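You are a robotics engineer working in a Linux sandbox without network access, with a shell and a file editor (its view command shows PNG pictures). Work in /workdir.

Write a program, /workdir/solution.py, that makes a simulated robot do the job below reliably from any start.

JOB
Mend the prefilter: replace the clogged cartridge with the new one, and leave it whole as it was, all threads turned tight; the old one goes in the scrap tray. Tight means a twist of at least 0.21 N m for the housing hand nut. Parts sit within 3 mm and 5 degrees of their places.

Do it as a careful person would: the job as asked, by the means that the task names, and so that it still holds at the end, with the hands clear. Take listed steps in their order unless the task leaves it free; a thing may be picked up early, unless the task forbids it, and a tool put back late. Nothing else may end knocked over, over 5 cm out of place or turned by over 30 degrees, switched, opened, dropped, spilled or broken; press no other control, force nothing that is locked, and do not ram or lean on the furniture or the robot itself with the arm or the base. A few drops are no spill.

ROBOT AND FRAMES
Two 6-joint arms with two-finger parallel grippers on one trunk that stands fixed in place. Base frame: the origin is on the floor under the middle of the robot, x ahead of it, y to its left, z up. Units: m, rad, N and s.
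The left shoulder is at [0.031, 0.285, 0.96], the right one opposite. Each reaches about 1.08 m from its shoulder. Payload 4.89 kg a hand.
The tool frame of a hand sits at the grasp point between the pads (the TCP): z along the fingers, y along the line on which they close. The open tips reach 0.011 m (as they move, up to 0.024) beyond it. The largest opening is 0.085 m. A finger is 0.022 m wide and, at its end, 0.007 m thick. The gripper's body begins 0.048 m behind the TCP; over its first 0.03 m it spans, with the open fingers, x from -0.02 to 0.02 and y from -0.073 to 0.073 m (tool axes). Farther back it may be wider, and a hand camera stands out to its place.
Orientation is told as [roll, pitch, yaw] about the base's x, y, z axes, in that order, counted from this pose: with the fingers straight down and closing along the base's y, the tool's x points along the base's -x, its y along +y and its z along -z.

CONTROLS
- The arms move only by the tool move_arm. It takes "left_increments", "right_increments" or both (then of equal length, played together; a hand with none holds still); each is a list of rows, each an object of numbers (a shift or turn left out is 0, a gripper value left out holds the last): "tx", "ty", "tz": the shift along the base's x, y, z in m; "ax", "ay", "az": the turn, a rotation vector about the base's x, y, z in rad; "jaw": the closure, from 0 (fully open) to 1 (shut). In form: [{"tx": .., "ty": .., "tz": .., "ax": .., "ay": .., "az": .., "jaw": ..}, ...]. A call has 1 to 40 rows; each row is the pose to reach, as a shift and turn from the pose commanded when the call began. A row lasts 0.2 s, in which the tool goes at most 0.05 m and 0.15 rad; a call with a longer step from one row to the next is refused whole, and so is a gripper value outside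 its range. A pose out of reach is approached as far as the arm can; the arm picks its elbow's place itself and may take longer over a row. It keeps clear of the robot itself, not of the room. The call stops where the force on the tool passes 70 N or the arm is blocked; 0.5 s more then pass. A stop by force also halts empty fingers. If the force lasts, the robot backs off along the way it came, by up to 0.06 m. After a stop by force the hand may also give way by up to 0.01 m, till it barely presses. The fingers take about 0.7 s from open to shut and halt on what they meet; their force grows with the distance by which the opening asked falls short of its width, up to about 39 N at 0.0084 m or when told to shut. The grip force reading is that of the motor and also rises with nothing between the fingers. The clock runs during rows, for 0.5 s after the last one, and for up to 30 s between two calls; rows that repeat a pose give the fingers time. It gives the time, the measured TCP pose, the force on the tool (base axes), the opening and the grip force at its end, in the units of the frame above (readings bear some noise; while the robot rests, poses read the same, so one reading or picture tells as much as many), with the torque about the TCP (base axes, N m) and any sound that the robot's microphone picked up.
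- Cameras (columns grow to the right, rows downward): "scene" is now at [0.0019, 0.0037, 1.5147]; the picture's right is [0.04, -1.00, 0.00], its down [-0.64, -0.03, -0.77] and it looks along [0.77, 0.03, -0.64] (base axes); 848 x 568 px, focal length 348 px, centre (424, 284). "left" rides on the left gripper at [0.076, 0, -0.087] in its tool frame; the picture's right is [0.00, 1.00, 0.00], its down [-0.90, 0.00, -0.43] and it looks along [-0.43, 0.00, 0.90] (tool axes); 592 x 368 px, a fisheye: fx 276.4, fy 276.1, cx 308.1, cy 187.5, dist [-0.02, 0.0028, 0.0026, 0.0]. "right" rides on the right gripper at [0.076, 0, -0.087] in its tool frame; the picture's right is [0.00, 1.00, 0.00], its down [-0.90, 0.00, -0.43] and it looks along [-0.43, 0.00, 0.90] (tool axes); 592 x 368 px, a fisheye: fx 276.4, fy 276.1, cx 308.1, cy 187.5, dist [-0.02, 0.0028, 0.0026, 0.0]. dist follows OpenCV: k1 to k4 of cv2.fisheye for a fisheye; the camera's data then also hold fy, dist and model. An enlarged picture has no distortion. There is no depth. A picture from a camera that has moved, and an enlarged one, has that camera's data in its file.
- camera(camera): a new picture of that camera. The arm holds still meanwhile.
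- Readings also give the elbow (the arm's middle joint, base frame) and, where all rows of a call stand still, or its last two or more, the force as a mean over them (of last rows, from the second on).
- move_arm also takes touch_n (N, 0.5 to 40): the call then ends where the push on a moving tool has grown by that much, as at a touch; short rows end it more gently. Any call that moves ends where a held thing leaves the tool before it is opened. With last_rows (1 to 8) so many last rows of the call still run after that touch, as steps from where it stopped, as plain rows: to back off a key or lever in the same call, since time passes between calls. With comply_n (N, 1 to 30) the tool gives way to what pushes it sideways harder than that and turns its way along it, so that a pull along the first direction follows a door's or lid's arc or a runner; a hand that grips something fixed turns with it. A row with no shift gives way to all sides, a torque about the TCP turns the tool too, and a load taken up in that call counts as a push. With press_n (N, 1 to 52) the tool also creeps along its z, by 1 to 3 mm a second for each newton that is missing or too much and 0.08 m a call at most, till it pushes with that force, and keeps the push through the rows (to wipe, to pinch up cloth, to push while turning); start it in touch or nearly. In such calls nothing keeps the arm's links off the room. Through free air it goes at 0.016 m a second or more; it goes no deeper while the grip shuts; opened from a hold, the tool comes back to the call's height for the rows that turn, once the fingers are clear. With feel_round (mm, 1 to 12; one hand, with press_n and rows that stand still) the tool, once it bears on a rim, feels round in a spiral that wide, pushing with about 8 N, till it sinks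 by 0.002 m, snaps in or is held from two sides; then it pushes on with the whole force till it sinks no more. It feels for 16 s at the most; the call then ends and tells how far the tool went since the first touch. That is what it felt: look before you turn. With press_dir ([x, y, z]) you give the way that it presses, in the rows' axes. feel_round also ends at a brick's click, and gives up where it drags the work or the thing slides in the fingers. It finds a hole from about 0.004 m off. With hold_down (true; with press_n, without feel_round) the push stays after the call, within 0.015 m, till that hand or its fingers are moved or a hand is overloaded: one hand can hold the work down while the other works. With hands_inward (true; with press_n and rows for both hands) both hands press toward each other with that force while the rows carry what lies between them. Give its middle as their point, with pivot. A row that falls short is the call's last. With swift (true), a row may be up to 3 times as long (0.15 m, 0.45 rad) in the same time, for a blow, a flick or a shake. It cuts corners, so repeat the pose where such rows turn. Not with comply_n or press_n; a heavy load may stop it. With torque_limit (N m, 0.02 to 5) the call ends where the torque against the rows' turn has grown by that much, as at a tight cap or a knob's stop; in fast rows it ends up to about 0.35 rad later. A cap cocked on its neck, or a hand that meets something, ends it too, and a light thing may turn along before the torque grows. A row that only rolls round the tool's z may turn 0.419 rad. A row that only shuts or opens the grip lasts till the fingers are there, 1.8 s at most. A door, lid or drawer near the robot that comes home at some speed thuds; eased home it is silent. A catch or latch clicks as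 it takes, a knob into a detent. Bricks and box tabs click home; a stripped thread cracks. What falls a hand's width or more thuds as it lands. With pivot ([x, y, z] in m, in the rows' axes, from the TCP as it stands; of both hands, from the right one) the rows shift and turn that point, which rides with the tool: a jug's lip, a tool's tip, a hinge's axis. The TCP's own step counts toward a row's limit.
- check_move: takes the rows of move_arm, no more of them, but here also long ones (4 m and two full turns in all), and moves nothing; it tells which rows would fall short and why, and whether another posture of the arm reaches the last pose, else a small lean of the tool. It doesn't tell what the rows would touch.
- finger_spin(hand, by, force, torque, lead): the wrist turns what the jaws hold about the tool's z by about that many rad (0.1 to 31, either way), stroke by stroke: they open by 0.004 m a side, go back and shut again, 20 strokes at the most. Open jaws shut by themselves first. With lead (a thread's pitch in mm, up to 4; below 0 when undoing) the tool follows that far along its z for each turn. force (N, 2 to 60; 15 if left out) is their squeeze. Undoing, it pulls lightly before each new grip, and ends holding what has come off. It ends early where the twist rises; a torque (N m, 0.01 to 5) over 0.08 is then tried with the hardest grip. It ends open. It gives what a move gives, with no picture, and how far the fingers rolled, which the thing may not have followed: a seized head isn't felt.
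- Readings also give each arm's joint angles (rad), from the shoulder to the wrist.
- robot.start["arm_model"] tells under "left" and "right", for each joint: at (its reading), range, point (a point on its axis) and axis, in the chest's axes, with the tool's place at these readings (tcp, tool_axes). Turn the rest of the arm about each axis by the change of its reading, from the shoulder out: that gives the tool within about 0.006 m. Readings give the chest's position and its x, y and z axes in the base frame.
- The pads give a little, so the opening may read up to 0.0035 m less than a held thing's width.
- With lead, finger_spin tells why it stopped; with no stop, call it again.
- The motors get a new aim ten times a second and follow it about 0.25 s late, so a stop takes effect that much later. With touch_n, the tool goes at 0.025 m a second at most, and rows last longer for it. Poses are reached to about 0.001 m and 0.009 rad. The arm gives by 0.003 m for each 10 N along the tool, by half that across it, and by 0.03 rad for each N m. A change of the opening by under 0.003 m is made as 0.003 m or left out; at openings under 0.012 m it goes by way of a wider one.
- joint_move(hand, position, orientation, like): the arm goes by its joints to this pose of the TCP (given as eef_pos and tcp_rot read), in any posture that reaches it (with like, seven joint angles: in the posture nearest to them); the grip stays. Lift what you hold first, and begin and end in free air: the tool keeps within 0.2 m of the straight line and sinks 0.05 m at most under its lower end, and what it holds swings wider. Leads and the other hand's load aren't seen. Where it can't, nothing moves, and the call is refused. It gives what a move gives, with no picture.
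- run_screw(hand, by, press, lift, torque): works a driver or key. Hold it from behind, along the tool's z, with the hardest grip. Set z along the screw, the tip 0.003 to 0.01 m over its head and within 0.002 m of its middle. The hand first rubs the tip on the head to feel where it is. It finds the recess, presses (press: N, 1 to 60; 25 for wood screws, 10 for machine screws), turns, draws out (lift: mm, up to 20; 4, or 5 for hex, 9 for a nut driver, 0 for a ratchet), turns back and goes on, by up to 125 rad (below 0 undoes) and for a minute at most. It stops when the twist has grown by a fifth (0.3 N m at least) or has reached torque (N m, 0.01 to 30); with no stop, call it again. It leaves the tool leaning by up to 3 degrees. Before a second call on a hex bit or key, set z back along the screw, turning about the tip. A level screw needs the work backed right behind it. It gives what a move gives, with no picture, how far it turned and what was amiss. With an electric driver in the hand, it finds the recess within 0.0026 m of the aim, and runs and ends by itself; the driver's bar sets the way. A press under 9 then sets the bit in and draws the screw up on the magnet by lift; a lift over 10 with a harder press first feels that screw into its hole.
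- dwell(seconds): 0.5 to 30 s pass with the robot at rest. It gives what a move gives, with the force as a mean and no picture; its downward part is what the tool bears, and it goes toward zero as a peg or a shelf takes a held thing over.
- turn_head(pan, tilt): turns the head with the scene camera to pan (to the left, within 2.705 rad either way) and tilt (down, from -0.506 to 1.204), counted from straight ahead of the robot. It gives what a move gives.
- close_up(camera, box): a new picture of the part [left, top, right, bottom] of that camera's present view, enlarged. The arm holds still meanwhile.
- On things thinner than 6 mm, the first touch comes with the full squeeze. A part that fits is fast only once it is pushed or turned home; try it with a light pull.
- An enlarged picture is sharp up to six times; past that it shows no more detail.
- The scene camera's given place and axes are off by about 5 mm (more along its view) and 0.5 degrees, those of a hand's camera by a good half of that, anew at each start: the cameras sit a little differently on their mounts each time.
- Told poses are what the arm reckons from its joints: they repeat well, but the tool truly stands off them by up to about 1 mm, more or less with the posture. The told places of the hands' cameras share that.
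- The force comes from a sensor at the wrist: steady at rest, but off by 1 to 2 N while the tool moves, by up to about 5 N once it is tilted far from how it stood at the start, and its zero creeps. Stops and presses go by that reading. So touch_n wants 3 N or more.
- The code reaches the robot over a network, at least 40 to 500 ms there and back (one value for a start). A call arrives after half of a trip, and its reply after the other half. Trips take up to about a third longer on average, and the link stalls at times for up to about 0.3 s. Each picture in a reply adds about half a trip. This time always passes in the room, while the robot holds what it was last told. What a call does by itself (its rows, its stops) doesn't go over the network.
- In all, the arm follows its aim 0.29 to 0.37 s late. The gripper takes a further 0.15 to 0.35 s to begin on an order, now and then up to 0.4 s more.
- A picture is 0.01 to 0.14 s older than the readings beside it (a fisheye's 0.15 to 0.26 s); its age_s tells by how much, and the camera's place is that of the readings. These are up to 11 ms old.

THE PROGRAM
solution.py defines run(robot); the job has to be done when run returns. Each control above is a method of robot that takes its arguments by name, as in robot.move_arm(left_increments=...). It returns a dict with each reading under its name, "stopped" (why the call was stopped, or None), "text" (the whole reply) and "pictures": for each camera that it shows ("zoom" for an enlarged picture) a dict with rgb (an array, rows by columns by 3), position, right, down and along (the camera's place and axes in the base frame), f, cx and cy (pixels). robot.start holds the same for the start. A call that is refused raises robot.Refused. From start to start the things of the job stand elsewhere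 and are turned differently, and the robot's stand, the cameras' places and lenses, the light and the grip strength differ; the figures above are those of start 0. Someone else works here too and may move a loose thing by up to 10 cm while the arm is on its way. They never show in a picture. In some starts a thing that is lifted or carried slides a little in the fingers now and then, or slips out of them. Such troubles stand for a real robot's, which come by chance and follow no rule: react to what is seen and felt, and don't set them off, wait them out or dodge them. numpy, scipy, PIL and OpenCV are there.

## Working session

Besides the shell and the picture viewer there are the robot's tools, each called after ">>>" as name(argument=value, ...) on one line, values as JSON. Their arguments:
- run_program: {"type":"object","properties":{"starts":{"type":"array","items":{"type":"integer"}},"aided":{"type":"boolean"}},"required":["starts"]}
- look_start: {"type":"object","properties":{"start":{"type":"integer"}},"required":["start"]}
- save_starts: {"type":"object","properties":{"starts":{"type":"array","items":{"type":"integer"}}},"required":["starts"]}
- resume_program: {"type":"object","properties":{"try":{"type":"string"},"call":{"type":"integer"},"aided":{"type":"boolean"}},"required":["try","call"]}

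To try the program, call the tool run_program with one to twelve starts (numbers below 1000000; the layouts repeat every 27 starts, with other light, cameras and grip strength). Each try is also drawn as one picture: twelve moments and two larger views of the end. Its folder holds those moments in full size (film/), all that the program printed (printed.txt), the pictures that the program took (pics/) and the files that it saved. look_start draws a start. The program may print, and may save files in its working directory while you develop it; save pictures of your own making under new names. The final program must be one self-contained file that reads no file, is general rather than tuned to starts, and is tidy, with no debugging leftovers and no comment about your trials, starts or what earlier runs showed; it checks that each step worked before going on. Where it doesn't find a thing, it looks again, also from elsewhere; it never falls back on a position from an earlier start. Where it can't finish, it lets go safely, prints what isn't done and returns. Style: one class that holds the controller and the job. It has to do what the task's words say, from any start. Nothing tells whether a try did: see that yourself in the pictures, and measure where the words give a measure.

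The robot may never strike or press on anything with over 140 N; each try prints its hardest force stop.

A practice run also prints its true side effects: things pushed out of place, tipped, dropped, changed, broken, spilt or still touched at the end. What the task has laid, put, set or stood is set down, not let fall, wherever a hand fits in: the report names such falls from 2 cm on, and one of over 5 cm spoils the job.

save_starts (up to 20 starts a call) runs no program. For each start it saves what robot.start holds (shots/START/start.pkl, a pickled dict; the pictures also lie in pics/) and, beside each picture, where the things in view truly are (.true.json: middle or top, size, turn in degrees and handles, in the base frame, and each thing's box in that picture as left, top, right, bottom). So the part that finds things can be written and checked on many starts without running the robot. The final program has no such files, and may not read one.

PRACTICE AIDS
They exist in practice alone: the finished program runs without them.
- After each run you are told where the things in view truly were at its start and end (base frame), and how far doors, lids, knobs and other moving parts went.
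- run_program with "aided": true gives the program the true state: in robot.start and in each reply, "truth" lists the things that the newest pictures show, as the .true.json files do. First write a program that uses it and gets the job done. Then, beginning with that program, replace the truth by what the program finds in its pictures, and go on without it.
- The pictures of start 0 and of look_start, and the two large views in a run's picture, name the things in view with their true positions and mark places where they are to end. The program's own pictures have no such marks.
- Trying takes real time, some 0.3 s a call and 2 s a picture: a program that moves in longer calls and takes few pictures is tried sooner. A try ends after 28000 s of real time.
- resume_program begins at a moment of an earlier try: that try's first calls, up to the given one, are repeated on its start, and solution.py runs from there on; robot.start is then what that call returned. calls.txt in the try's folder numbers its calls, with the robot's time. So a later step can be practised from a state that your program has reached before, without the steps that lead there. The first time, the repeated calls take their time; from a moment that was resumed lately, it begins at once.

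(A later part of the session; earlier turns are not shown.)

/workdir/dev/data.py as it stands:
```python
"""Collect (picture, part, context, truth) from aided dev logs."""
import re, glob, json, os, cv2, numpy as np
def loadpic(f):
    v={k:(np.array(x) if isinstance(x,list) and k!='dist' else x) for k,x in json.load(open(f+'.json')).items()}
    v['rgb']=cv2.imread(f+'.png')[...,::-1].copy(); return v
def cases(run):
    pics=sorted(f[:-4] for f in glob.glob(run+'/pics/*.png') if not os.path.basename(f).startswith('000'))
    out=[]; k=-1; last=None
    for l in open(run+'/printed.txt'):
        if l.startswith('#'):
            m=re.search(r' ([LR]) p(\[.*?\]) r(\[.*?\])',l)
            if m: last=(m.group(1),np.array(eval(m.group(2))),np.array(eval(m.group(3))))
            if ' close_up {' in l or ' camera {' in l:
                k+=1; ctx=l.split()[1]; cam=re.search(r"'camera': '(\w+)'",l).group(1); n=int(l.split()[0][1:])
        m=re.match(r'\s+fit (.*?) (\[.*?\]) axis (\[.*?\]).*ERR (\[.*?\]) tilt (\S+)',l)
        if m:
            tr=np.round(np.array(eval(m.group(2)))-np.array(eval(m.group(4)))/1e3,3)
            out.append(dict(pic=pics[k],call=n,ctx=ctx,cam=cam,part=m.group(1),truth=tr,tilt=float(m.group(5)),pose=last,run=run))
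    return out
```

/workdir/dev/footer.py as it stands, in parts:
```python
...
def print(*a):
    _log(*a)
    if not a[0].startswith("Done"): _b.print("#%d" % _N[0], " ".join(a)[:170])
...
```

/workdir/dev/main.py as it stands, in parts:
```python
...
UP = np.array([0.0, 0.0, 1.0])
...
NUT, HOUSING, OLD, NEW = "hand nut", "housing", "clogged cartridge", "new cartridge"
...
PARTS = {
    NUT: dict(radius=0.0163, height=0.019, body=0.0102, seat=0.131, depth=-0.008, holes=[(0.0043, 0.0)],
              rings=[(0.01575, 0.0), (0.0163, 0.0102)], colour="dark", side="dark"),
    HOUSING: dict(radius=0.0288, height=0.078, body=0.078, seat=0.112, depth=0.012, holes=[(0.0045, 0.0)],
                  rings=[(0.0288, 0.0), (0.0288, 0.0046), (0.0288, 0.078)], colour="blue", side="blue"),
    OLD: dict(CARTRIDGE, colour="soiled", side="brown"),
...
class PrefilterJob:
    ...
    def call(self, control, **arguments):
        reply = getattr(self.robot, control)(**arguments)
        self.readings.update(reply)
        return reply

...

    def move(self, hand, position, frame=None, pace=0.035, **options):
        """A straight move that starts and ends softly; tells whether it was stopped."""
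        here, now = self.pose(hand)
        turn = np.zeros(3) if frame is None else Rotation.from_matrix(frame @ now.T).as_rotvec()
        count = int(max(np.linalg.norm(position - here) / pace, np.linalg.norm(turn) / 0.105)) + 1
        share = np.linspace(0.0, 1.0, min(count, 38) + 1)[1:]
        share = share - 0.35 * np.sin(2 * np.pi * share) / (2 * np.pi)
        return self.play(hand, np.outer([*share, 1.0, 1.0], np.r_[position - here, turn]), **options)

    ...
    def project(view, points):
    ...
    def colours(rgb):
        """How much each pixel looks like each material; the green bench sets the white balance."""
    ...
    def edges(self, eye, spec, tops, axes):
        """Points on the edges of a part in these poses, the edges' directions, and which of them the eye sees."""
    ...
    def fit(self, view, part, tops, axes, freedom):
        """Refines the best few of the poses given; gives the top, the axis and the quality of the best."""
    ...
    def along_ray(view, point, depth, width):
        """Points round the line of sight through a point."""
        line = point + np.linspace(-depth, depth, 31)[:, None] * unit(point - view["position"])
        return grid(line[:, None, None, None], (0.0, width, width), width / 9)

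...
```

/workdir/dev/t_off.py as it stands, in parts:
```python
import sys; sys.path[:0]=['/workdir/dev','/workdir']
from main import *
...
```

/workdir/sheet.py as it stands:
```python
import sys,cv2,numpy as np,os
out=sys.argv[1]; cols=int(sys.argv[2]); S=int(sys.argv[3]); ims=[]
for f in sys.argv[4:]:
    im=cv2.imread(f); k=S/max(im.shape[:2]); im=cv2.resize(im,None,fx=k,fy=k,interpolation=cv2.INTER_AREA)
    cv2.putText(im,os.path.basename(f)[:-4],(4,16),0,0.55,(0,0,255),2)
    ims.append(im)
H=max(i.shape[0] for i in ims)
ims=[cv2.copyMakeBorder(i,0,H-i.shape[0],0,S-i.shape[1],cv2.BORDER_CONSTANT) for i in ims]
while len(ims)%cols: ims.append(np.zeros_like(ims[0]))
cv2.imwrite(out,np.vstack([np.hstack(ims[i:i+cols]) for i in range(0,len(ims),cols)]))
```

>>> run_program(starts=[5,7,9,11,12,13,14,15,16,17,18,19], aided=true)

```text
start 5: the program ran to its end; ended at 257 s after 182 calls; force stops 0; side effects: none; picture: runs/014_start5/film.png
truly, at the start (base frame, m): new cartridge middle [0.759, 0.202, 0.772], turned 114.0 degrees; filter housing middle [0.85, 0.09, 0.813], turned -90.0 degrees; housing hand nut middle [0.85, 0.09, 0.861], turned -90.0 degrees; scrap tray inside top [0.812, 0.357, 0.744], turned -29.0 degrees; scrap tray middle [0.812, 0.357, 0.755], turned -119.0 degrees
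truly, at the end (base frame, m): new cartridge middle [0.759, 0.202, 0.772], turned 114.0 degrees; filter housing middle [0.85, 0.09, 0.813], turned -90.0 degrees; housing hand nut middle [0.738, 0.097, 0.752], turned 102.0 degrees; scrap tray inside top [0.812, 0.357, 0.744], turned -29.0 degrees
#71 Could not yet undo the hand nut: the hand nut has slipped out of the fingers
#101 Could not yet undo the hand nut: the hand nut is not to be seen
#128 Could not yet undo the hand nut: the hand nut is not to be seen
#155 Could not yet undo the hand nut: the hand nut is not to be seen
#182 Could not yet undo the hand nut: the hand nut is not to be seen
#182 Not done: undo the hand nut; take the housing off; put the clogged cartridge in the scrap tray; fit the new cartridge; put the housing back; screw the hand nut tight

start 7: the program ran to its end; ended at 493 s after 243 calls; force stops 0; side effects: none; picture: runs/014_start7/film.png
truly, at the start (base frame, m): new cartridge middle [0.768, -0.201, 0.772], turned -41.0 degrees; filter housing middle [0.75, -0.06, 0.813], turned -90.0 degrees; housing hand nut middle [0.75, -0.06, 0.861], turned -90.0 degrees; scrap tray inside top [0.743, 0.18, 0.744], turned -32.0 degrees; scrap tray middle [0.743, 0.18, 0.755], turned -122.0 degrees
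truly, at the end (base frame, m): new cartridge middle [0.75, -0.06, 0.806], turned -28.0 degrees; filter housing middle [0.75, -0.06, 0.813], turned -106.0 degrees; housing hand nut middle [0.75, -0.06, 0.861], turned 116.0 degrees; clogged cartridge middle [0.747, 0.181, 0.776], turned -76.0 degrees; scrap tray inside top [0.743, 0.18, 0.744], turned -32.0 degrees
#96 Could not yet take the housing off: the housing has slipped out of the fingers
#141 Could not yet fit the new cartridge: the right camera does not find the new cartridge where it should be

start 9: the program ran to its end; ended at 498 s after 230 calls; force stops 0; side effects: none; picture: runs/014_start9/film.png
truly, at the start (base frame, m): new cartridge middle [0.808, -0.11, 0.772], turned 34.0 degrees; filter housing middle [0.85, 0.04, 0.813], turned -90.0 degrees; housing hand nut middle [0.85, 0.04, 0.861], turned -90.0 degrees; scrap tray inside top [0.816, 0.192, 0.744], turned 16.0 degrees; scrap tray middle [0.816, 0.192, 0.755], turned -74.0 degrees
truly, at the end (base frame, m): new cartridge middle [0.85, 0.04, 0.806], turned 38.0 degrees; filter housing middle [0.851, 0.04, 0.813], turned -81.0 degrees; housing hand nut middle [0.85, 0.04, 0.861], turned 113.0 degrees; clogged cartridge middle [0.82, 0.192, 0.776], turned -81.0 degrees; scrap tray inside top [0.816, 0.192, 0.744], turned 16.0 degrees

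start 11: the program ran to its end; ended at 347 s after 184 calls; force stops 0; side effects: none; picture: runs/014_start11/film.png
truly, at the start (base frame, m): new cartridge middle [0.725, -0.097, 0.772], turned 163.0 degrees; filter housing middle [0.8, 0.04, 0.813], turned -90.0 degrees; housing hand nut middle [0.8, 0.04, 0.861], turned -90.0 degrees; scrap tray inside top [0.76, 0.211, 0.744], turned 21.0 degrees
truly, at the end (base frame, m): new cartridge middle [0.725, -0.097, 0.772], turned 163.0 degrees; filter housing middle [0.696, -0.028, 0.779], turned -97.0 degrees; housing hand nut middle [0.699, 0.04, 0.749], turned 138.0 degrees; clogged cartridge middle [0.8, 0.04, 0.806], turned -90.0 degrees; scrap tray inside top [0.76, 0.211, 0.744], turned 21.0 degrees
#120 Could not yet put the clogged cartridge in the scrap tray: the clogged cartridge is not to be seen
#136 Could not yet put the clogged cartridge in the scrap tray: the clogged cartridge is not to be seen
#152 Could not yet put the clogged cartridge in the scrap tray: the clogged cartridge is not to be seen
#168 Could not yet put the clogged cartridge in the scrap tray: the clogged cartridge is not to be seen
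#184 Could not yet put the clogged cartridge in the scrap tray: the clogged cartridge is not to be seen
#184 Not done: put the clogged cartridge in the scrap tray; fit the new cartridge; put the housing back; screw the hand nut tight

start 12: the program ran to its end; ended at 553 s after 249 calls; force stops 0; side effects: none; picture: runs/014_start12/film.png
truly, at the start (base frame, m): new cartridge middle [0.835, -0.255, 0.772], turned -156.0 degrees; filter housing middle [0.8, -0.06, 0.813], turned -90.0 degrees; housing hand nut middle [0.8, -0.06, 0.861], turned -90.0 degrees; scrap tray inside top [0.811, 0.125, 0.744], turned 19.0 degrees
truly, at the end (base frame, m): new cartridge middle [0.8, -0.06, 0.806], turned -150.0 degrees; filter housing middle [0.801, -0.06, 0.813], turned -85.0 degrees; housing hand nut middle [0.8, -0.06, 0.861], turned 116.0 degrees; clogged cartridge middle [0.815, 0.125, 0.776], turned -80.0 degrees; scrap tray inside top [0.811, 0.125, 0.744], turned 19.0 degrees
#148 Could not yet fit the new cartridge: the new cartridge has slipped out of the fingers

start 13: the program ran to its end; ended at 538 s after 266 calls; force stops 0; side effects: none; picture: runs/014_start13/film.png
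truly, at the start (base frame, m): new cartridge middle [0.832, -0.042, 0.772], turned 168.0 degrees; filter housing middle [0.85, 0.09, 0.813], turned -90.0 degrees; housing hand nut middle [0.85, 0.09, 0.861], turned -90.0 degrees; scrap tray inside top [0.827, 0.328, 0.744], turned 13.0 degrees
truly, at the end (base frame, m): new cartridge middle [0.85, 0.09, 0.806], turned 177.0 degrees; filter housing middle [0.85, 0.09, 0.813], turned -90.0 degrees; housing hand nut middle [0.85, 0.09, 0.861], turned 93.0 degrees; clogged cartridge middle [0.818, 0.328, 0.776], turned -75.0 degrees; scrap tray inside top [0.827, 0.328, 0.744], turned 13.0 degrees
#11 Could not yet find the filter: the filter is not to be seen

start 14: the program ran to its end; ended at 495 s after 229 calls; force stops 0; side effects: none; picture: runs/014_start14/film.png
truly, at the start (base frame, m): new cartridge middle [0.705, -0.239, 0.772], turned -37.0 degrees; filter housing middle [0.8, -0.11, 0.813], turned -90.0 degrees; housing hand nut middle [0.8, -0.11, 0.861], turned -90.0 degrees; scrap tray inside top [0.804, 0.079, 0.744], turned -26.0 degrees; scrap tray middle [0.804, 0.079, 0.755], turned -116.0 degrees
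truly, at the end (base frame, m): new cartridge middle [0.8, -0.11, 0.806], turned -30.0 degrees; filter housing middle [0.8, -0.11, 0.813], turned -85.0 degrees; housing hand nut middle [0.8, -0.11, 0.861], turned 113.0 degrees; clogged cartridge middle [0.808, 0.08, 0.776], turned -79.0 degrees; scrap tray inside top [0.804, 0.079, 0.744], turned -26.0 degrees

start 15: the program ran to its end; ended at 531 s after 246 calls; force stops 0; side effects: none; picture: runs/014_start15/film.png
truly, at the start (base frame, m): new cartridge middle [0.752, -0.152, 0.772], turned 68.0 degrees; filter housing middle [0.8, -0.01, 0.813], turned -90.0 degrees; housing hand nut middle [0.8, -0.01, 0.861], turned -90.0 degrees; scrap tray inside top [0.872, 0.15, 0.744], turned -12.0 degrees
truly, at the end (base frame, m): new cartridge middle [0.8, -0.009, 0.806], turned 55.0 degrees; filter housing middle [0.801, -0.01, 0.813], turned -90.0 degrees; housing hand nut middle [0.8, -0.01, 0.861], turned 110.0 degrees; clogged cartridge middle [0.877, 0.153, 0.776], turned -80.0 degrees; scrap tray inside top [0.872, 0.15, 0.744], turned -12.0 degrees
#143 Could not yet fit the new cartridge: the right camera does not find the new cartridge where it should be

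start 16: the program ran to its end; ended at 606 s after 239 calls; force stops 0; side effects: none; picture: runs/014_start16/film.png
truly, at the start (base frame, m): new cartridge middle [0.747, -0.24, 0.772], turned 170.0 degrees; filter housing middle [0.8, -0.06, 0.813], turned -90.0 degrees; housing hand nut middle [0.8, -0.06, 0.861], turned -90.0 degrees; scrap tray inside top [0.803, 0.159, 0.744], turned 2.0 degrees; scrap tray middle [0.803, 0.159, 0.755], turned -88.0 degrees
truly, at the end (base frame, m): new cartridge middle [0.801, -0.06, 0.806], turned -179.0 degrees; filter housing middle [0.8, -0.059, 0.813], turned -99.0 degrees; housing hand nut middle [0.8, -0.06, 0.861], turned 113.0 degrees; clogged cartridge middle [0.809, 0.163, 0.776], turned -77.0 degrees; scrap tray inside top [0.803, 0.159, 0.744], turned 2.0 degrees
#164 Could not yet put the housing back: the right camera does not find the housing where it should be

start 17: the program ran to its end; ended at 572 s after 243 calls; force stops 0; side effects: none; picture: runs/014_start17/film.png
truly, at the start (base frame, m): new cartridge middle [0.908, -0.075, 0.772], turned -90.0 degrees; filter housing middle [0.85, 0.04, 0.813], turned -90.0 degrees; housing hand nut middle [0.85, 0.04, 0.861], turned -90.0 degrees; scrap tray inside top [0.859, 0.23, 0.744], turned -31.0 degrees
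truly, at the end (base frame, m): new cartridge middle [0.85, 0.04, 0.806], turned -78.0 degrees; filter housing middle [0.85, 0.04, 0.813], turned -90.0 degrees; housing hand nut middle [0.85, 0.04, 0.861], turned 95.0 degrees; clogged cartridge middle [0.864, 0.231, 0.776], turned -78.0 degrees; scrap tray inside top [0.859, 0.23, 0.744], turned -31.0 degrees
#142 Could not yet fit the new cartridge: the right camera does not find the new cartridge where it should be

start 18: the program ran to its end; ended at 510 s after 234 calls; force stops 0; side effects: none; picture: runs/014_start18/film.png
truly, at the start (base frame, m): new cartridge middle [0.767, -0.284, 0.772], turned 14.0 degrees; filter housing middle [0.85, -0.06, 0.813], turned -90.0 degrees; housing hand nut middle [0.85, -0.06, 0.861], turned -90.0 degrees; scrap tray inside top [0.848, 0.098, 0.744], turned -7.0 degrees
truly, at the end (base frame, m): new cartridge middle [0.85, -0.06, 0.806], turned 27.0 degrees; filter housing middle [0.85, -0.059, 0.813], turned -90.0 degrees; housing hand nut middle [0.85, -0.06, 0.861], turned 121.0 degrees; clogged cartridge middle [0.85, 0.099, 0.776], turned -80.0 degrees; scrap tray inside top [0.848, 0.098, 0.744], turned -7.0 degrees

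start 19: the program ran to its end; ended at 326 s after 182 calls; force stops 0; side effects: cf old is still touched; picture: runs/014_start19/film.png
truly, at the start (base frame, m): new cartridge middle [0.793, -0.267, 0.772], turned -146.0 degrees; filter housing middle [0.8, -0.11, 0.813], turned -90.0 degrees; housing hand nut middle [0.8, -0.11, 0.861], turned -90.0 degrees; scrap tray inside top [0.743, 0.115, 0.744], turned 7.0 degrees; scrap tray middle [0.743, 0.115, 0.755], turned -83.0 degrees
truly, at the end (base frame, m): new cartridge middle [0.793, -0.267, 0.772], turned -146.0 degrees; filter housing middle [0.7, -0.11, 0.779], turned -86.0 degrees; housing hand nut middle [0.712, -0.214, 0.749], turned 127.0 degrees; clogged cartridge middle [0.785, -0.045, 0.915], turned -85.0 degrees; scrap tray inside top [0.743, 0.115, 0.744], turned 7.0 degrees; scrap tray middle [0.743, 0.115, 0.755], turned -83.0 degrees; leaflet middle [1.021, -0.109, 0.873], turned -84.0 degrees
#125 Could not yet put the clogged cartridge in the scrap tray: the clogged cartridge is not to be seen
#150 Could not yet put the clogged cartridge in the scrap tray: the right arm falls 166 mm short
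#154 Could not yet put the clogged cartridge in the scrap tray: the right arm falls 75 mm short
#158 Could not yet put the clogged cartridge in the scrap tray: the right arm falls 75 mm short
#162 Could not yet put the clogged cartridge in the scrap tray: the right arm falls 75 mm short
#162 Not done: put the clogged cartridge in the scrap tray; fit the new cartridge; put the housing back; screw the hand nut tight
#166 Could not yet take the hands clear: the right arm falls 75 mm short
#170 Could not yet take the hands clear: the right arm falls 75 mm short
#174 Could not yet take the hands clear: the right arm falls 75 mm short
#178 Could not yet take the hands clear: the right arm falls 75 mm short
#182 Could not yet take the hands clear: the right arm falls 75 mm short
```

```bash
cd /workdir && ls runs/014_start5 | tr '\n' ' '; L(){ sed -n "/^#$2 /,/^#$3 /p" runs/014_start$1/log.txt | cut -c1-${4:-190}; }; echo "-- 5"; L 5 68 72 | grep '^#'; echo "-- 7"; L 7 93 97| grep '^#'; grep -A12 '^#97 ' runs/014_start7/log.txt | grep "fit hous" | cut -c1-200;  echo "-- 12"; L 12 145 149| grep '^#';  grep -A18 '^#150 ' runs/014_start12/log.txt | grep "fit new" | cut -c1-200; echo "-- 13"; L 13 3 15; echo "-- 11"; L 11 105 112 | grep -i clogged; echo "-- 19"; L 19 146 154 230| grep -v match
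```

```text
calls.txt film film.png log.txt pics printed.txt solution.py -- 5
#68 143.8 lift>rise>go L p[0.8502,0.0894,0.913] r[0.0,0.002,2.456] F[0.1,0.0,0.4] Tz-0.02 w0.0319
#69 147.9 carry>travel>go L p[0.8503,0.0896,0.9123] r[-0.002,0.002,0.979] F[-0.1,0.0,-0.1] Tz0.01 w0.0319
#70 151.1 carry>travel>go L p[0.7504,0.0905,0.9129] r[0.002,0.0,-0.046] F[0.2,0.3,-0.4] Tz0.0 w0.0319
#71 153.2 set_down>carry>go L p[0.7502,0.0901,0.7931] r[0.002,0.0,-0.046] F[-0.1,-0.1,1.0] Tz0.0 w0.0 STOP stopped in row 6 (left hand): the held thing left the tool; the commanded pose is n
#72 154.3 let_go>set_jaws L p[0.7502,0.0901,0.7931] r[0.002,0.0,-0.046] F[0.3,0.0,0.7] Tz-0.01 w0.0161
-- 7
#93 184.1 take_off>lift>set_jaws R p[0.7509,-0.0594,0.8415] r[-0.003,0.0,0.485] F[-0.3,-0.2,-1.3] Tz0.01 w0.058
#94 185.6 take_off>lift>feel_to R p[0.7512,-0.0593,0.8561] r[-0.003,0.0,0.485] F[-0.3,0.3,-0.8] Tz-0.01 w0.058
#95 187.5 lift>rise>go R p[0.7507,-0.0594,0.9507] r[-0.003,0.0,0.485] F[-0.3,0.4,-0.5] Tz0.0 w0.058
#96 189.3 carry>travel>go R p[0.6547,0.0486,0.9513] r[0.002,0.0,0.667] F[-0.7,-0.6,-0.2] Tz0.01 w0.0472 STOP stopped in row 7 (right hand): the held thing left the tool; the commanded pose i
#97 193.4 rest>travel>go R p[0.5096,-0.3902,1.1203] r[0.0,0.0,0.002] F[0.1,0.1,-0.4] Tz0.0 w0.0
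-- 12
#145  inspect>close_look>look close_up {'camera': 'right','box': [208,139,394,332]}
#146 288.5 put_on>approach>go R p[0.8344,-0.2546,0.7945] r[0.005,0.0,0.209] F[0.6,0.2,-0.2] Tz0.01 w0.0612
#147 290.8 put_on>lift>set_jaws R p[0.8343,-0.2547,0.7945] r[0.005,0.0,0.209] F[0.5,0.2,-0.4] Tz0.01 w0.0432
#148 292.4 lift>rise>go R p[0.8346,-0.2543,0.9041] r[0.005,-0.007,0.209] F[0.1,0.2,-1.0] Tz0.0 w0.006 STOP stopped in row 5 (right hand): the held thing left the tool; the commanded pose is 
#149 293.8 travel>rise>go R p[0.8342,-0.2546,0.9234] r[0.005,-0.006,0.21] F[0.2,0.1,-0.5] Tz0.0 w0.0
     fit new cartridge [0.835, -0.2541, 0.8043] axis [0.0, 0.0] q 0.73 moved [-0.7, 0.4, -0.0] ERR [1.0, 0.9, 0.3] tilt 0
-- 13
#3 6.1 find_filter turn_head {'pan': 0.0,'tilt': 0.75}
#4  find_filter>spot_filter>look camera {'camera': 'scene'}
     match housing [0.7353, 0.0895, 0.9633] [0.0, 0.0, 1.0] score 0.53 err [-114.7, -0.5, 111.3]
#5  spot_filter>close_look>look close_up {'camera': 'scene','box': [341,212,420,288]}
     fit housing [0.8512, 0.0969, 0.8645] axis [0.0, 0.0] q 0.42 moved [115.9, 7.3, -98.8] ERR [1.2, 6.9, 12.5] tilt 0
#6 8.7 find_filter turn_head {'pan': 0.35,'tilt': 0.75}
#7  find_filter>spot_filter>look camera {'camera': 'scene'}
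     match housing [0.7154, 0.0931, 0.9734] [0.0, 0.0, 1.0] score 0.50 err [-134.6, 3.1, 121.4]
#8  spot_filter>close_look>look close_up {'camera': 'scene','box': [473,219,557,295]}
     fit housing [0.8506, 0.0977, 0.8606] axis [0.0, 0.0] q 0.43 moved [135.2, 4.5, -112.8] ERR [0.6, 7.7, 8.6] tilt 0
#9 11.7 find_filter turn_head {'pan': -0.35,'tilt': 0.75}
#10  find_filter>spot_filter>look camera {'camera': 'scene'}
     match housing [0.7313, 0.0819, 0.969] [0.0, 0.0, 1.0] score 0.54 err [-118.7, -8.1, 117.0]
#11  spot_filter>close_look>look close_up {'camera': 'scene','box': [195,233,291,313]}
     fit housing [0.8533, 0.0957, 0.8688] axis [0.0, 0.0] q 0.38 moved [122.0, 13.7, -100.2] ERR [3.3, 5.7, 16.8] tilt 0
Could not yet find the filter: the filter is not to be seen
#12 14.2 find_filter turn_head {'pan': 0.0,'tilt': 0.75}
#13  find_filter>spot_filter>look camera {'camera': 'scene'}
     match housing [0.7354, 0.0892, 0.9634] [0.0, 0.0, 1.0] score 0.53 err [-114.6, -0.8, 111.4]
#14  spot_filter>close_look>look close_up {'camera': 'scene','box': [341,212,420,288]}
     fit housing [0.8537, 0.0972, 0.8624] axis [0.0, 0.0] q 0.42 moved [118.2, 7.9, -101.0] ERR [3.7, 7.2, 10.4] tilt 0
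#15 16.8 find_filter turn_head {'pan': 0.35,'tilt': 0.75}
-- 11
     match clogged cartridge [0.8002, 0.0408, 0.8588] [0.0, 0.0, 1.0] score 0.37 err [0.2, 0.8, 20.8]
     fit clogged cartridge [0.8002, 0.0404, 0.8482] axis [0.0, 0.0] q 0.43 moved [0.0, -0.4, -10.6] ERR [0.2, 0.4, 10.2] tilt 0
     match clogged cartridge [0.8662, 0.0318, 0.8048] [0.0, 0.0, 1.0] score 0.14 err [66.2, -8.2, -33.2]
     match clogged cartridge [0.6202, 0.4368, 0.8048] [0.0, 0.0, 1.0] score 0.39 err [-179.8, 396.8, -33.2]
-- 19
#146 289.1 scrap>lift>feel_to R p[0.7999,-0.1097,0.8427] r[-0.002,0.007,0.398] F[-0.3,-0.6,-1.6] Tz0.0 w0.0425
#147 291.3 lift>rise>go R p[0.7999,-0.11,0.9386] r[-0.003,0.007,0.396] F[0.0,-0.3,-1.8] Tz0.0 w0.0425
#148 292.8 carry>travel>go R p[0.7844,-0.0449,0.9381] r[0.002,0.005,0.477] F[-0.6,-0.7,-1.5] Tz0.01 w0.0425 ['right hand out of reach,approached as far as the arm can: row 3 (row 3: the arm would meet the other arm; short by 0.028
#149 293.9 carry>travel>go R p[0.7846,-0.0452,0.9382] r[0.002,0.003,0.477] F[-0.4,-0.9,-1.1] Tz0.0 w0.0425 ['right hand out of reach,approached as far as the arm can: row 1 (row 1: the arm would meet the other arm; short by 0.024 
#150 295.1 carry>travel>go R p[0.7846,-0.0452,0.9382] r[0.002,0.003,0.477] F[-0.7,-1.1,-1.2] Tz0.01 w0.0425 ['right hand out of reach,approached as far as the arm can: row 1 (row 1: the arm would meet the other arm; short by 0.024
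Could not yet put the clogged cartridge in the scrap tray: the right arm falls 166 mm short
#151  let_go>overview>look close_up {'camera': 'scene','box': [246,233,699,367]}
#152 296.7 carry>travel>go R p[0.7846,-0.0452,0.9382] r[0.002,0.003,0.477] F[-0.4,-0.9,-1.3] Tz0.01 w0.0425 ['right hand out of reach,approached as far as the arm can: row 1 (row 1: the arm would meet the other arm; short by 0.022
#153 297.8 carry>travel>go R p[0.7846,-0.0452,0.9382] r[0.002,0.003,0.477] F[-0.5,-0.9,-1.3] Tz0.02 w0.0418 ['right hand out of reach,approached as far as the arm can: row 1 (row 1: the arm would meet the other arm; short by 0.022
#154 299.0 carry>travel>go R p[0.7846,-0.0451,0.9382] r[0.002,0.003,0.477] F[-0.3,-0.7,-1.2] Tz0.01 w0.0418 ['right hand out of reach,approached as far as the arm can: row 1 (row 1: the arm would meet the other arm; short by 0.022
```

```bash
cd /workdir && cat > dev/pic.py <<'E'
"""pic.py run call... -> file names of the pictures taken at these calls"""
import sys,glob,os
def pics(run):
    fs=sorted(f for f in glob.glob(run+'/pics/*.png') if not os.path.basename(f).startswith('000'))
    ns=[int(l.split()[0][1:]) for l in open(run+'/log.txt') if l.startswith('#') and (' close_up {' in l or ' camera {' in l)]
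    return dict(zip(ns,fs))
if __name__=='__main__':
    p=pics(sys.argv[1]); print(' '.join(p[int(n)] for n in sys.argv[2:]))
E
sed -n "/^#105 /,/^#120 /p" runs/014_start11/log.txt | grep -v "new cart\|hand nut\|housing \[" | cut -c1-150; sed -n "/^#73 /,/^#84 /p" runs/014_start5/log.txt | grep -v "new cart\|clogg\|housing \[" | cut -c1-150
```

```text
#105  viewpoints>overview>look close_up {'camera': 'scene','box': [213,241,601,356]}
     tray True [0.763, 0.212, 0.771] [0.142, 0.144] [0.76, 0.211, 0.755] pipes [0.02, -1.0, 0.0]
#106  inspect>close_look>look close_up {'camera': 'scene','box': [436,276,486,326]}
#107  inspect>close_look>look close_up {'camera': 'scene','box': [390,296,440,346]}
#108  inspect>close_look>look close_up {'camera': 'scene','box': [408,277,458,332]}
     match clogged cartridge [0.8002, 0.0408, 0.8588] [0.0, 0.0, 1.0] score 0.37 err [0.2, 0.8, 20.8]
#109  inspect>close_look>look close_up {'camera': 'scene','box': [393,249,443,299]}
     fit clogged cartridge [0.8002, 0.0404, 0.8482] axis [0.0, 0.0] q 0.43 moved [0.0, -0.4, -10.6] ERR [0.2, 0.4, 10.2] tilt 0
     match clogged cartridge [0.8662, 0.0318, 0.8048] [0.0, 0.0, 1.0] score 0.14 err [66.2, -8.2, -33.2]
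#110 232.7 viewpoints>travel>go L p[0.5999,0.29,1.0406] r[0.0,-0.203,0.004] F[0.0,0.6,0.3] Tz-0.04 w0.076
#111  survey>viewpoints>look camera {'camera': 'left'}
     match clogged cartridge [0.6202, 0.4368, 0.8048] [0.0, 0.0, 1.0] score 0.39 err [-179.8, 396.8, -33.2]
#112  inspect>close_look>look close_up {'camera': 'left','box': [369,55,463,152]}
     fit clogged cartridge [0.597, 0.4479, 0.8048] axis [0.0, 0.0] q 0.28 moved [-23.2, 11.2, 0.0] ERR [-203.0, 407.9, -33.2] tilt 0
     match clogged cartridge [0.6232, 0.5178, 0.8048] [0.0, 0.0, 1.0] score 0.28 err [-176.8, 477.8, -33.2]
#113 236.5 viewpoints>travel>go L p[0.6002,0.0911,1.0411] r[0.0,-0.203,0.004] F[-0.1,0.4,0.5] Tz-0.04 w0.076
#114  survey>viewpoints>look camera {'camera': 'left'}
     match clogged cartridge [0.6202, 0.4068, 0.8048] [0.0, 0.0, 1.0] score 0.29 err [-179.8, 366.8, -33.2]
#115 240.5 rest>travel>go L p[0.5097,0.3912,1.1197] r[-0.003,0.005,-0.003] F[0.2,-0.4,-0.1] Tz-0.02 w0.076
#116 243.2 viewpoints>travel>go R p[0.5999,-0.2091,1.0403] r[0.003,-0.195,-0.004] F[-0.4,0.9,1.7] Tz-0.01 w0.0851
#117  survey>viewpoints>look camera {'camera': 'right'}
     match clogged cartridge [0.6172, -0.3792, 0.8048] [0.0, 0.0, 1.0] score 0.21 err [-182.8, -419.2, -33.2]
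#118 246.4 viewpoints>travel>go R p[0.5998,-0.0094,1.0411] r[0.0,-0.201,0.004] F[-0.1,0.5,0.2] Tz-0.01 w0.0851
#119  survey>viewpoints>look camera {'camera': 'right'}
     match clogged cartridge [0.6142, -0.4482, 0.8048] [0.0, 0.0, 1.0] score 0.18 err [-185.8, -488.2, -33.2]
#120 250.7 rest>travel>go R p[0.51,-0.3898,1.1198] r[-0.005,-0.007,0.002] F[0.2,0.2,0.1] Tz0.01 w0.0851
#73 156.6 travel>rise>go L p[0.7502,0.0899,0.9222] r[0.002,0.0,-0.046] F[0.2,0.3,-0.1] Tz-0.02 w0.0161
#74 160.3 rest>travel>go L p[0.51,0.3898,1.1204] r[-0.002,-0.002,0.002] F[-0.1,0.1,0.3] Tz-0.01 w0.0161
#75  viewpoints>overview>look close_up {'camera': 'scene','box': [171,224,598,348]}
     tray True [0.819, 0.357, 0.77] [0.134, 0.159] [0.812, 0.357, 0.755] pipes [0.02, -1.0, 0.0]
#76  inspect>close_look>look close_up {'camera': 'scene','box': [319,265,369,315]}
     match hand nut [0.7365, 0.0992, 0.7588] [0.0, 0.0, 1.0] score 0.96 err [-1.5, 2.2, -15.2]
#77  inspect>close_look>look close_up {'camera': 'scene','box': [363,286,413,336]}
     fit hand nut [0.7214, 0.0959, 0.7588] axis [0.0, 0.0] q 0.36 moved [-15.2, -3.2, 0.0] ERR [-16.6, -1.1, -15.2] tilt 47
     match hand nut [0.6705, -0.4018, 0.7588] [0.0, 0.0, 1.0] score 0.40 err [-67.5, -498.8, -15.2]
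#78  inspect>close_look>look close_up {'camera': 'scene','box': [565,304,615,354]}
     fit hand nut [0.6555, -0.3909, 0.7588] axis [0.0, 0.0] q 0.23 moved [-15.0, 10.9, 0.0] ERR [-82.5, -487.9, -15.2] tilt 47
     match hand nut [0.6735, 0.6092, 0.7588] [0.0, 0.0, 1.0] score 0.39 err [-64.5, 512.2, -15.2]
#79  inspect>close_look>look close_up {'camera': 'scene','box': [152,304,202,354]}
     fit hand nut [0.6619, 0.6244, 0.7588] axis [0.0, 0.0] q 0.28 moved [-11.6, 15.2, 0.0] ERR [-76.1, 527.4, -15.2] tilt 47
#80 164.5 viewpoints>travel>go L p[0.6505,0.3408,1.0398] r[0.004,-0.199,-0.004] F[0.0,0.3,0.4] Tz0.01 w0.0161
#81  survey>viewpoints>look camera {'camera': 'left'}
     match hand nut [0.7365, 0.0992, 0.7588] [0.0, 0.0, 1.0] score 0.99 err [-1.5, 2.2, -15.2]
#82  inspect>close_look>look close_up {'camera': 'left','box': [129,110,185,171]}
     fit hand nut [0.7363, 0.0993, 0.7588] axis [0.0, 0.0] q 0.51 moved [-0.2, 0.1, 0.0] ERR [-1.7, 2.3, -15.2] tilt 47
     match hand nut [0.9195, 0.3872, 0.7628] [0.0, 0.0, 1.0] score 0.62 err [181.5, 290.2, -11.2]
#83  inspect>close_look>look close_up {'camera': 'left','box': [303,204,361,254]}
     fit hand nut [0.9207, 0.389, 0.7628] axis [0.0, 0.0] q 0.36 moved [1.1, 1.9, 0.0] ERR [182.7, 292.0, -11.2] tilt 47
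     match hand nut [0.9165, 0.2972, 0.7588] [0.0, 0.0, 1.0] score 0.61 err [178.5, 200.2, -15.2]
#84  inspect>close_look>look close_up {'camera': 'left','box': [254,201,312,251]}
```

```bash
cd /workdir && python3 sheet.py v/s.png 3 420 $(python3 dev/pic.py runs/014_start13 5) $(python3 dev/pic.py runs/014_start11 109 114) $(python3 dev/pic.py runs/014_start5 77 82 81)
```

```text
(no output)
```

View /workdir/v/s.png

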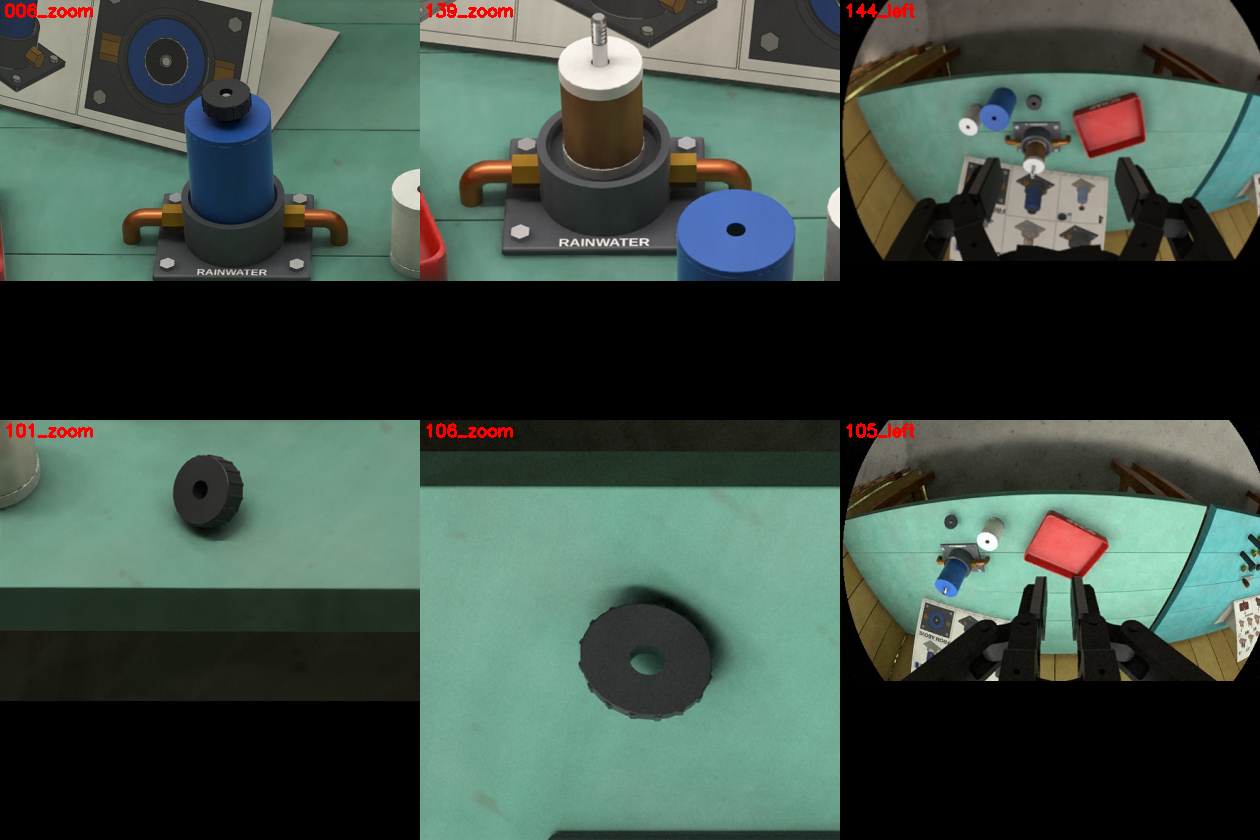

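```bash
cd /workdir && cat > dev/tools.py <<'E'
import sys; sys.path[:0]=['/workdir/dev']
from main import *
from data import loadpic
from pic import pics
def job(base=None):
    j=PrefilterJob.__new__(PrefilterJob); j.base=None if base is None else np.array(base); j.places={}; return j
def view(run,n,err=None):
    v=loadpic(pics(run)[n][:-4]); v['colours']=PrefilterJob.colours(v['rgb']); return v
def draw(j,v,part,top,axis):
    im=np.ascontiguousarray(v['rgb'][...,::-1])
    p,d,s=j.edges(v['position'],PARTS[part],top[None],axis[None])
    for q in j.project(v,p[0][s[0]]): cv2.circle(im,(int(q[0]*16),int(q[1]*16)),24,(0,255,255),-1,cv2.LINE_AA,4)
    return im
E
cat > v/t.py <<'E'
import sys; sys.path[:0]=['/workdir/dev']
from tools import *
j=job(); v=view('runs/014_start13',5)
top=np.array([0.7353, 0.0895, 0.9633])
o=j.fit(v,HOUSING,j.along_ray(v,top,0.2,0.012),UP,0.03*np.eye(6)[:3]); print(o,v['f'])
o2=j.fit(v,HOUSING,j.along_ray(v,np.array([.85,.097,.852]),0.04,0.012),UP,0.03*np.eye(6)[:3]); print(o2)
cv2.imwrite('v/s.png',np.hstack([draw(j,v,HOUSING,*x[:2])[100:520,280:640] for x in (o,o2)]))
E
python3 v/t.py
```

```text
(array([0.85095834, 0.09683897, 0.86468156]), array([0., 0., 1.]), np.float64(0.42391889863168053)) 3236.5
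(array([0.85045318, 0.09684488, 0.8526395 ]), array([0., 0., 1.]), np.float64(0.6404981316503544))
```

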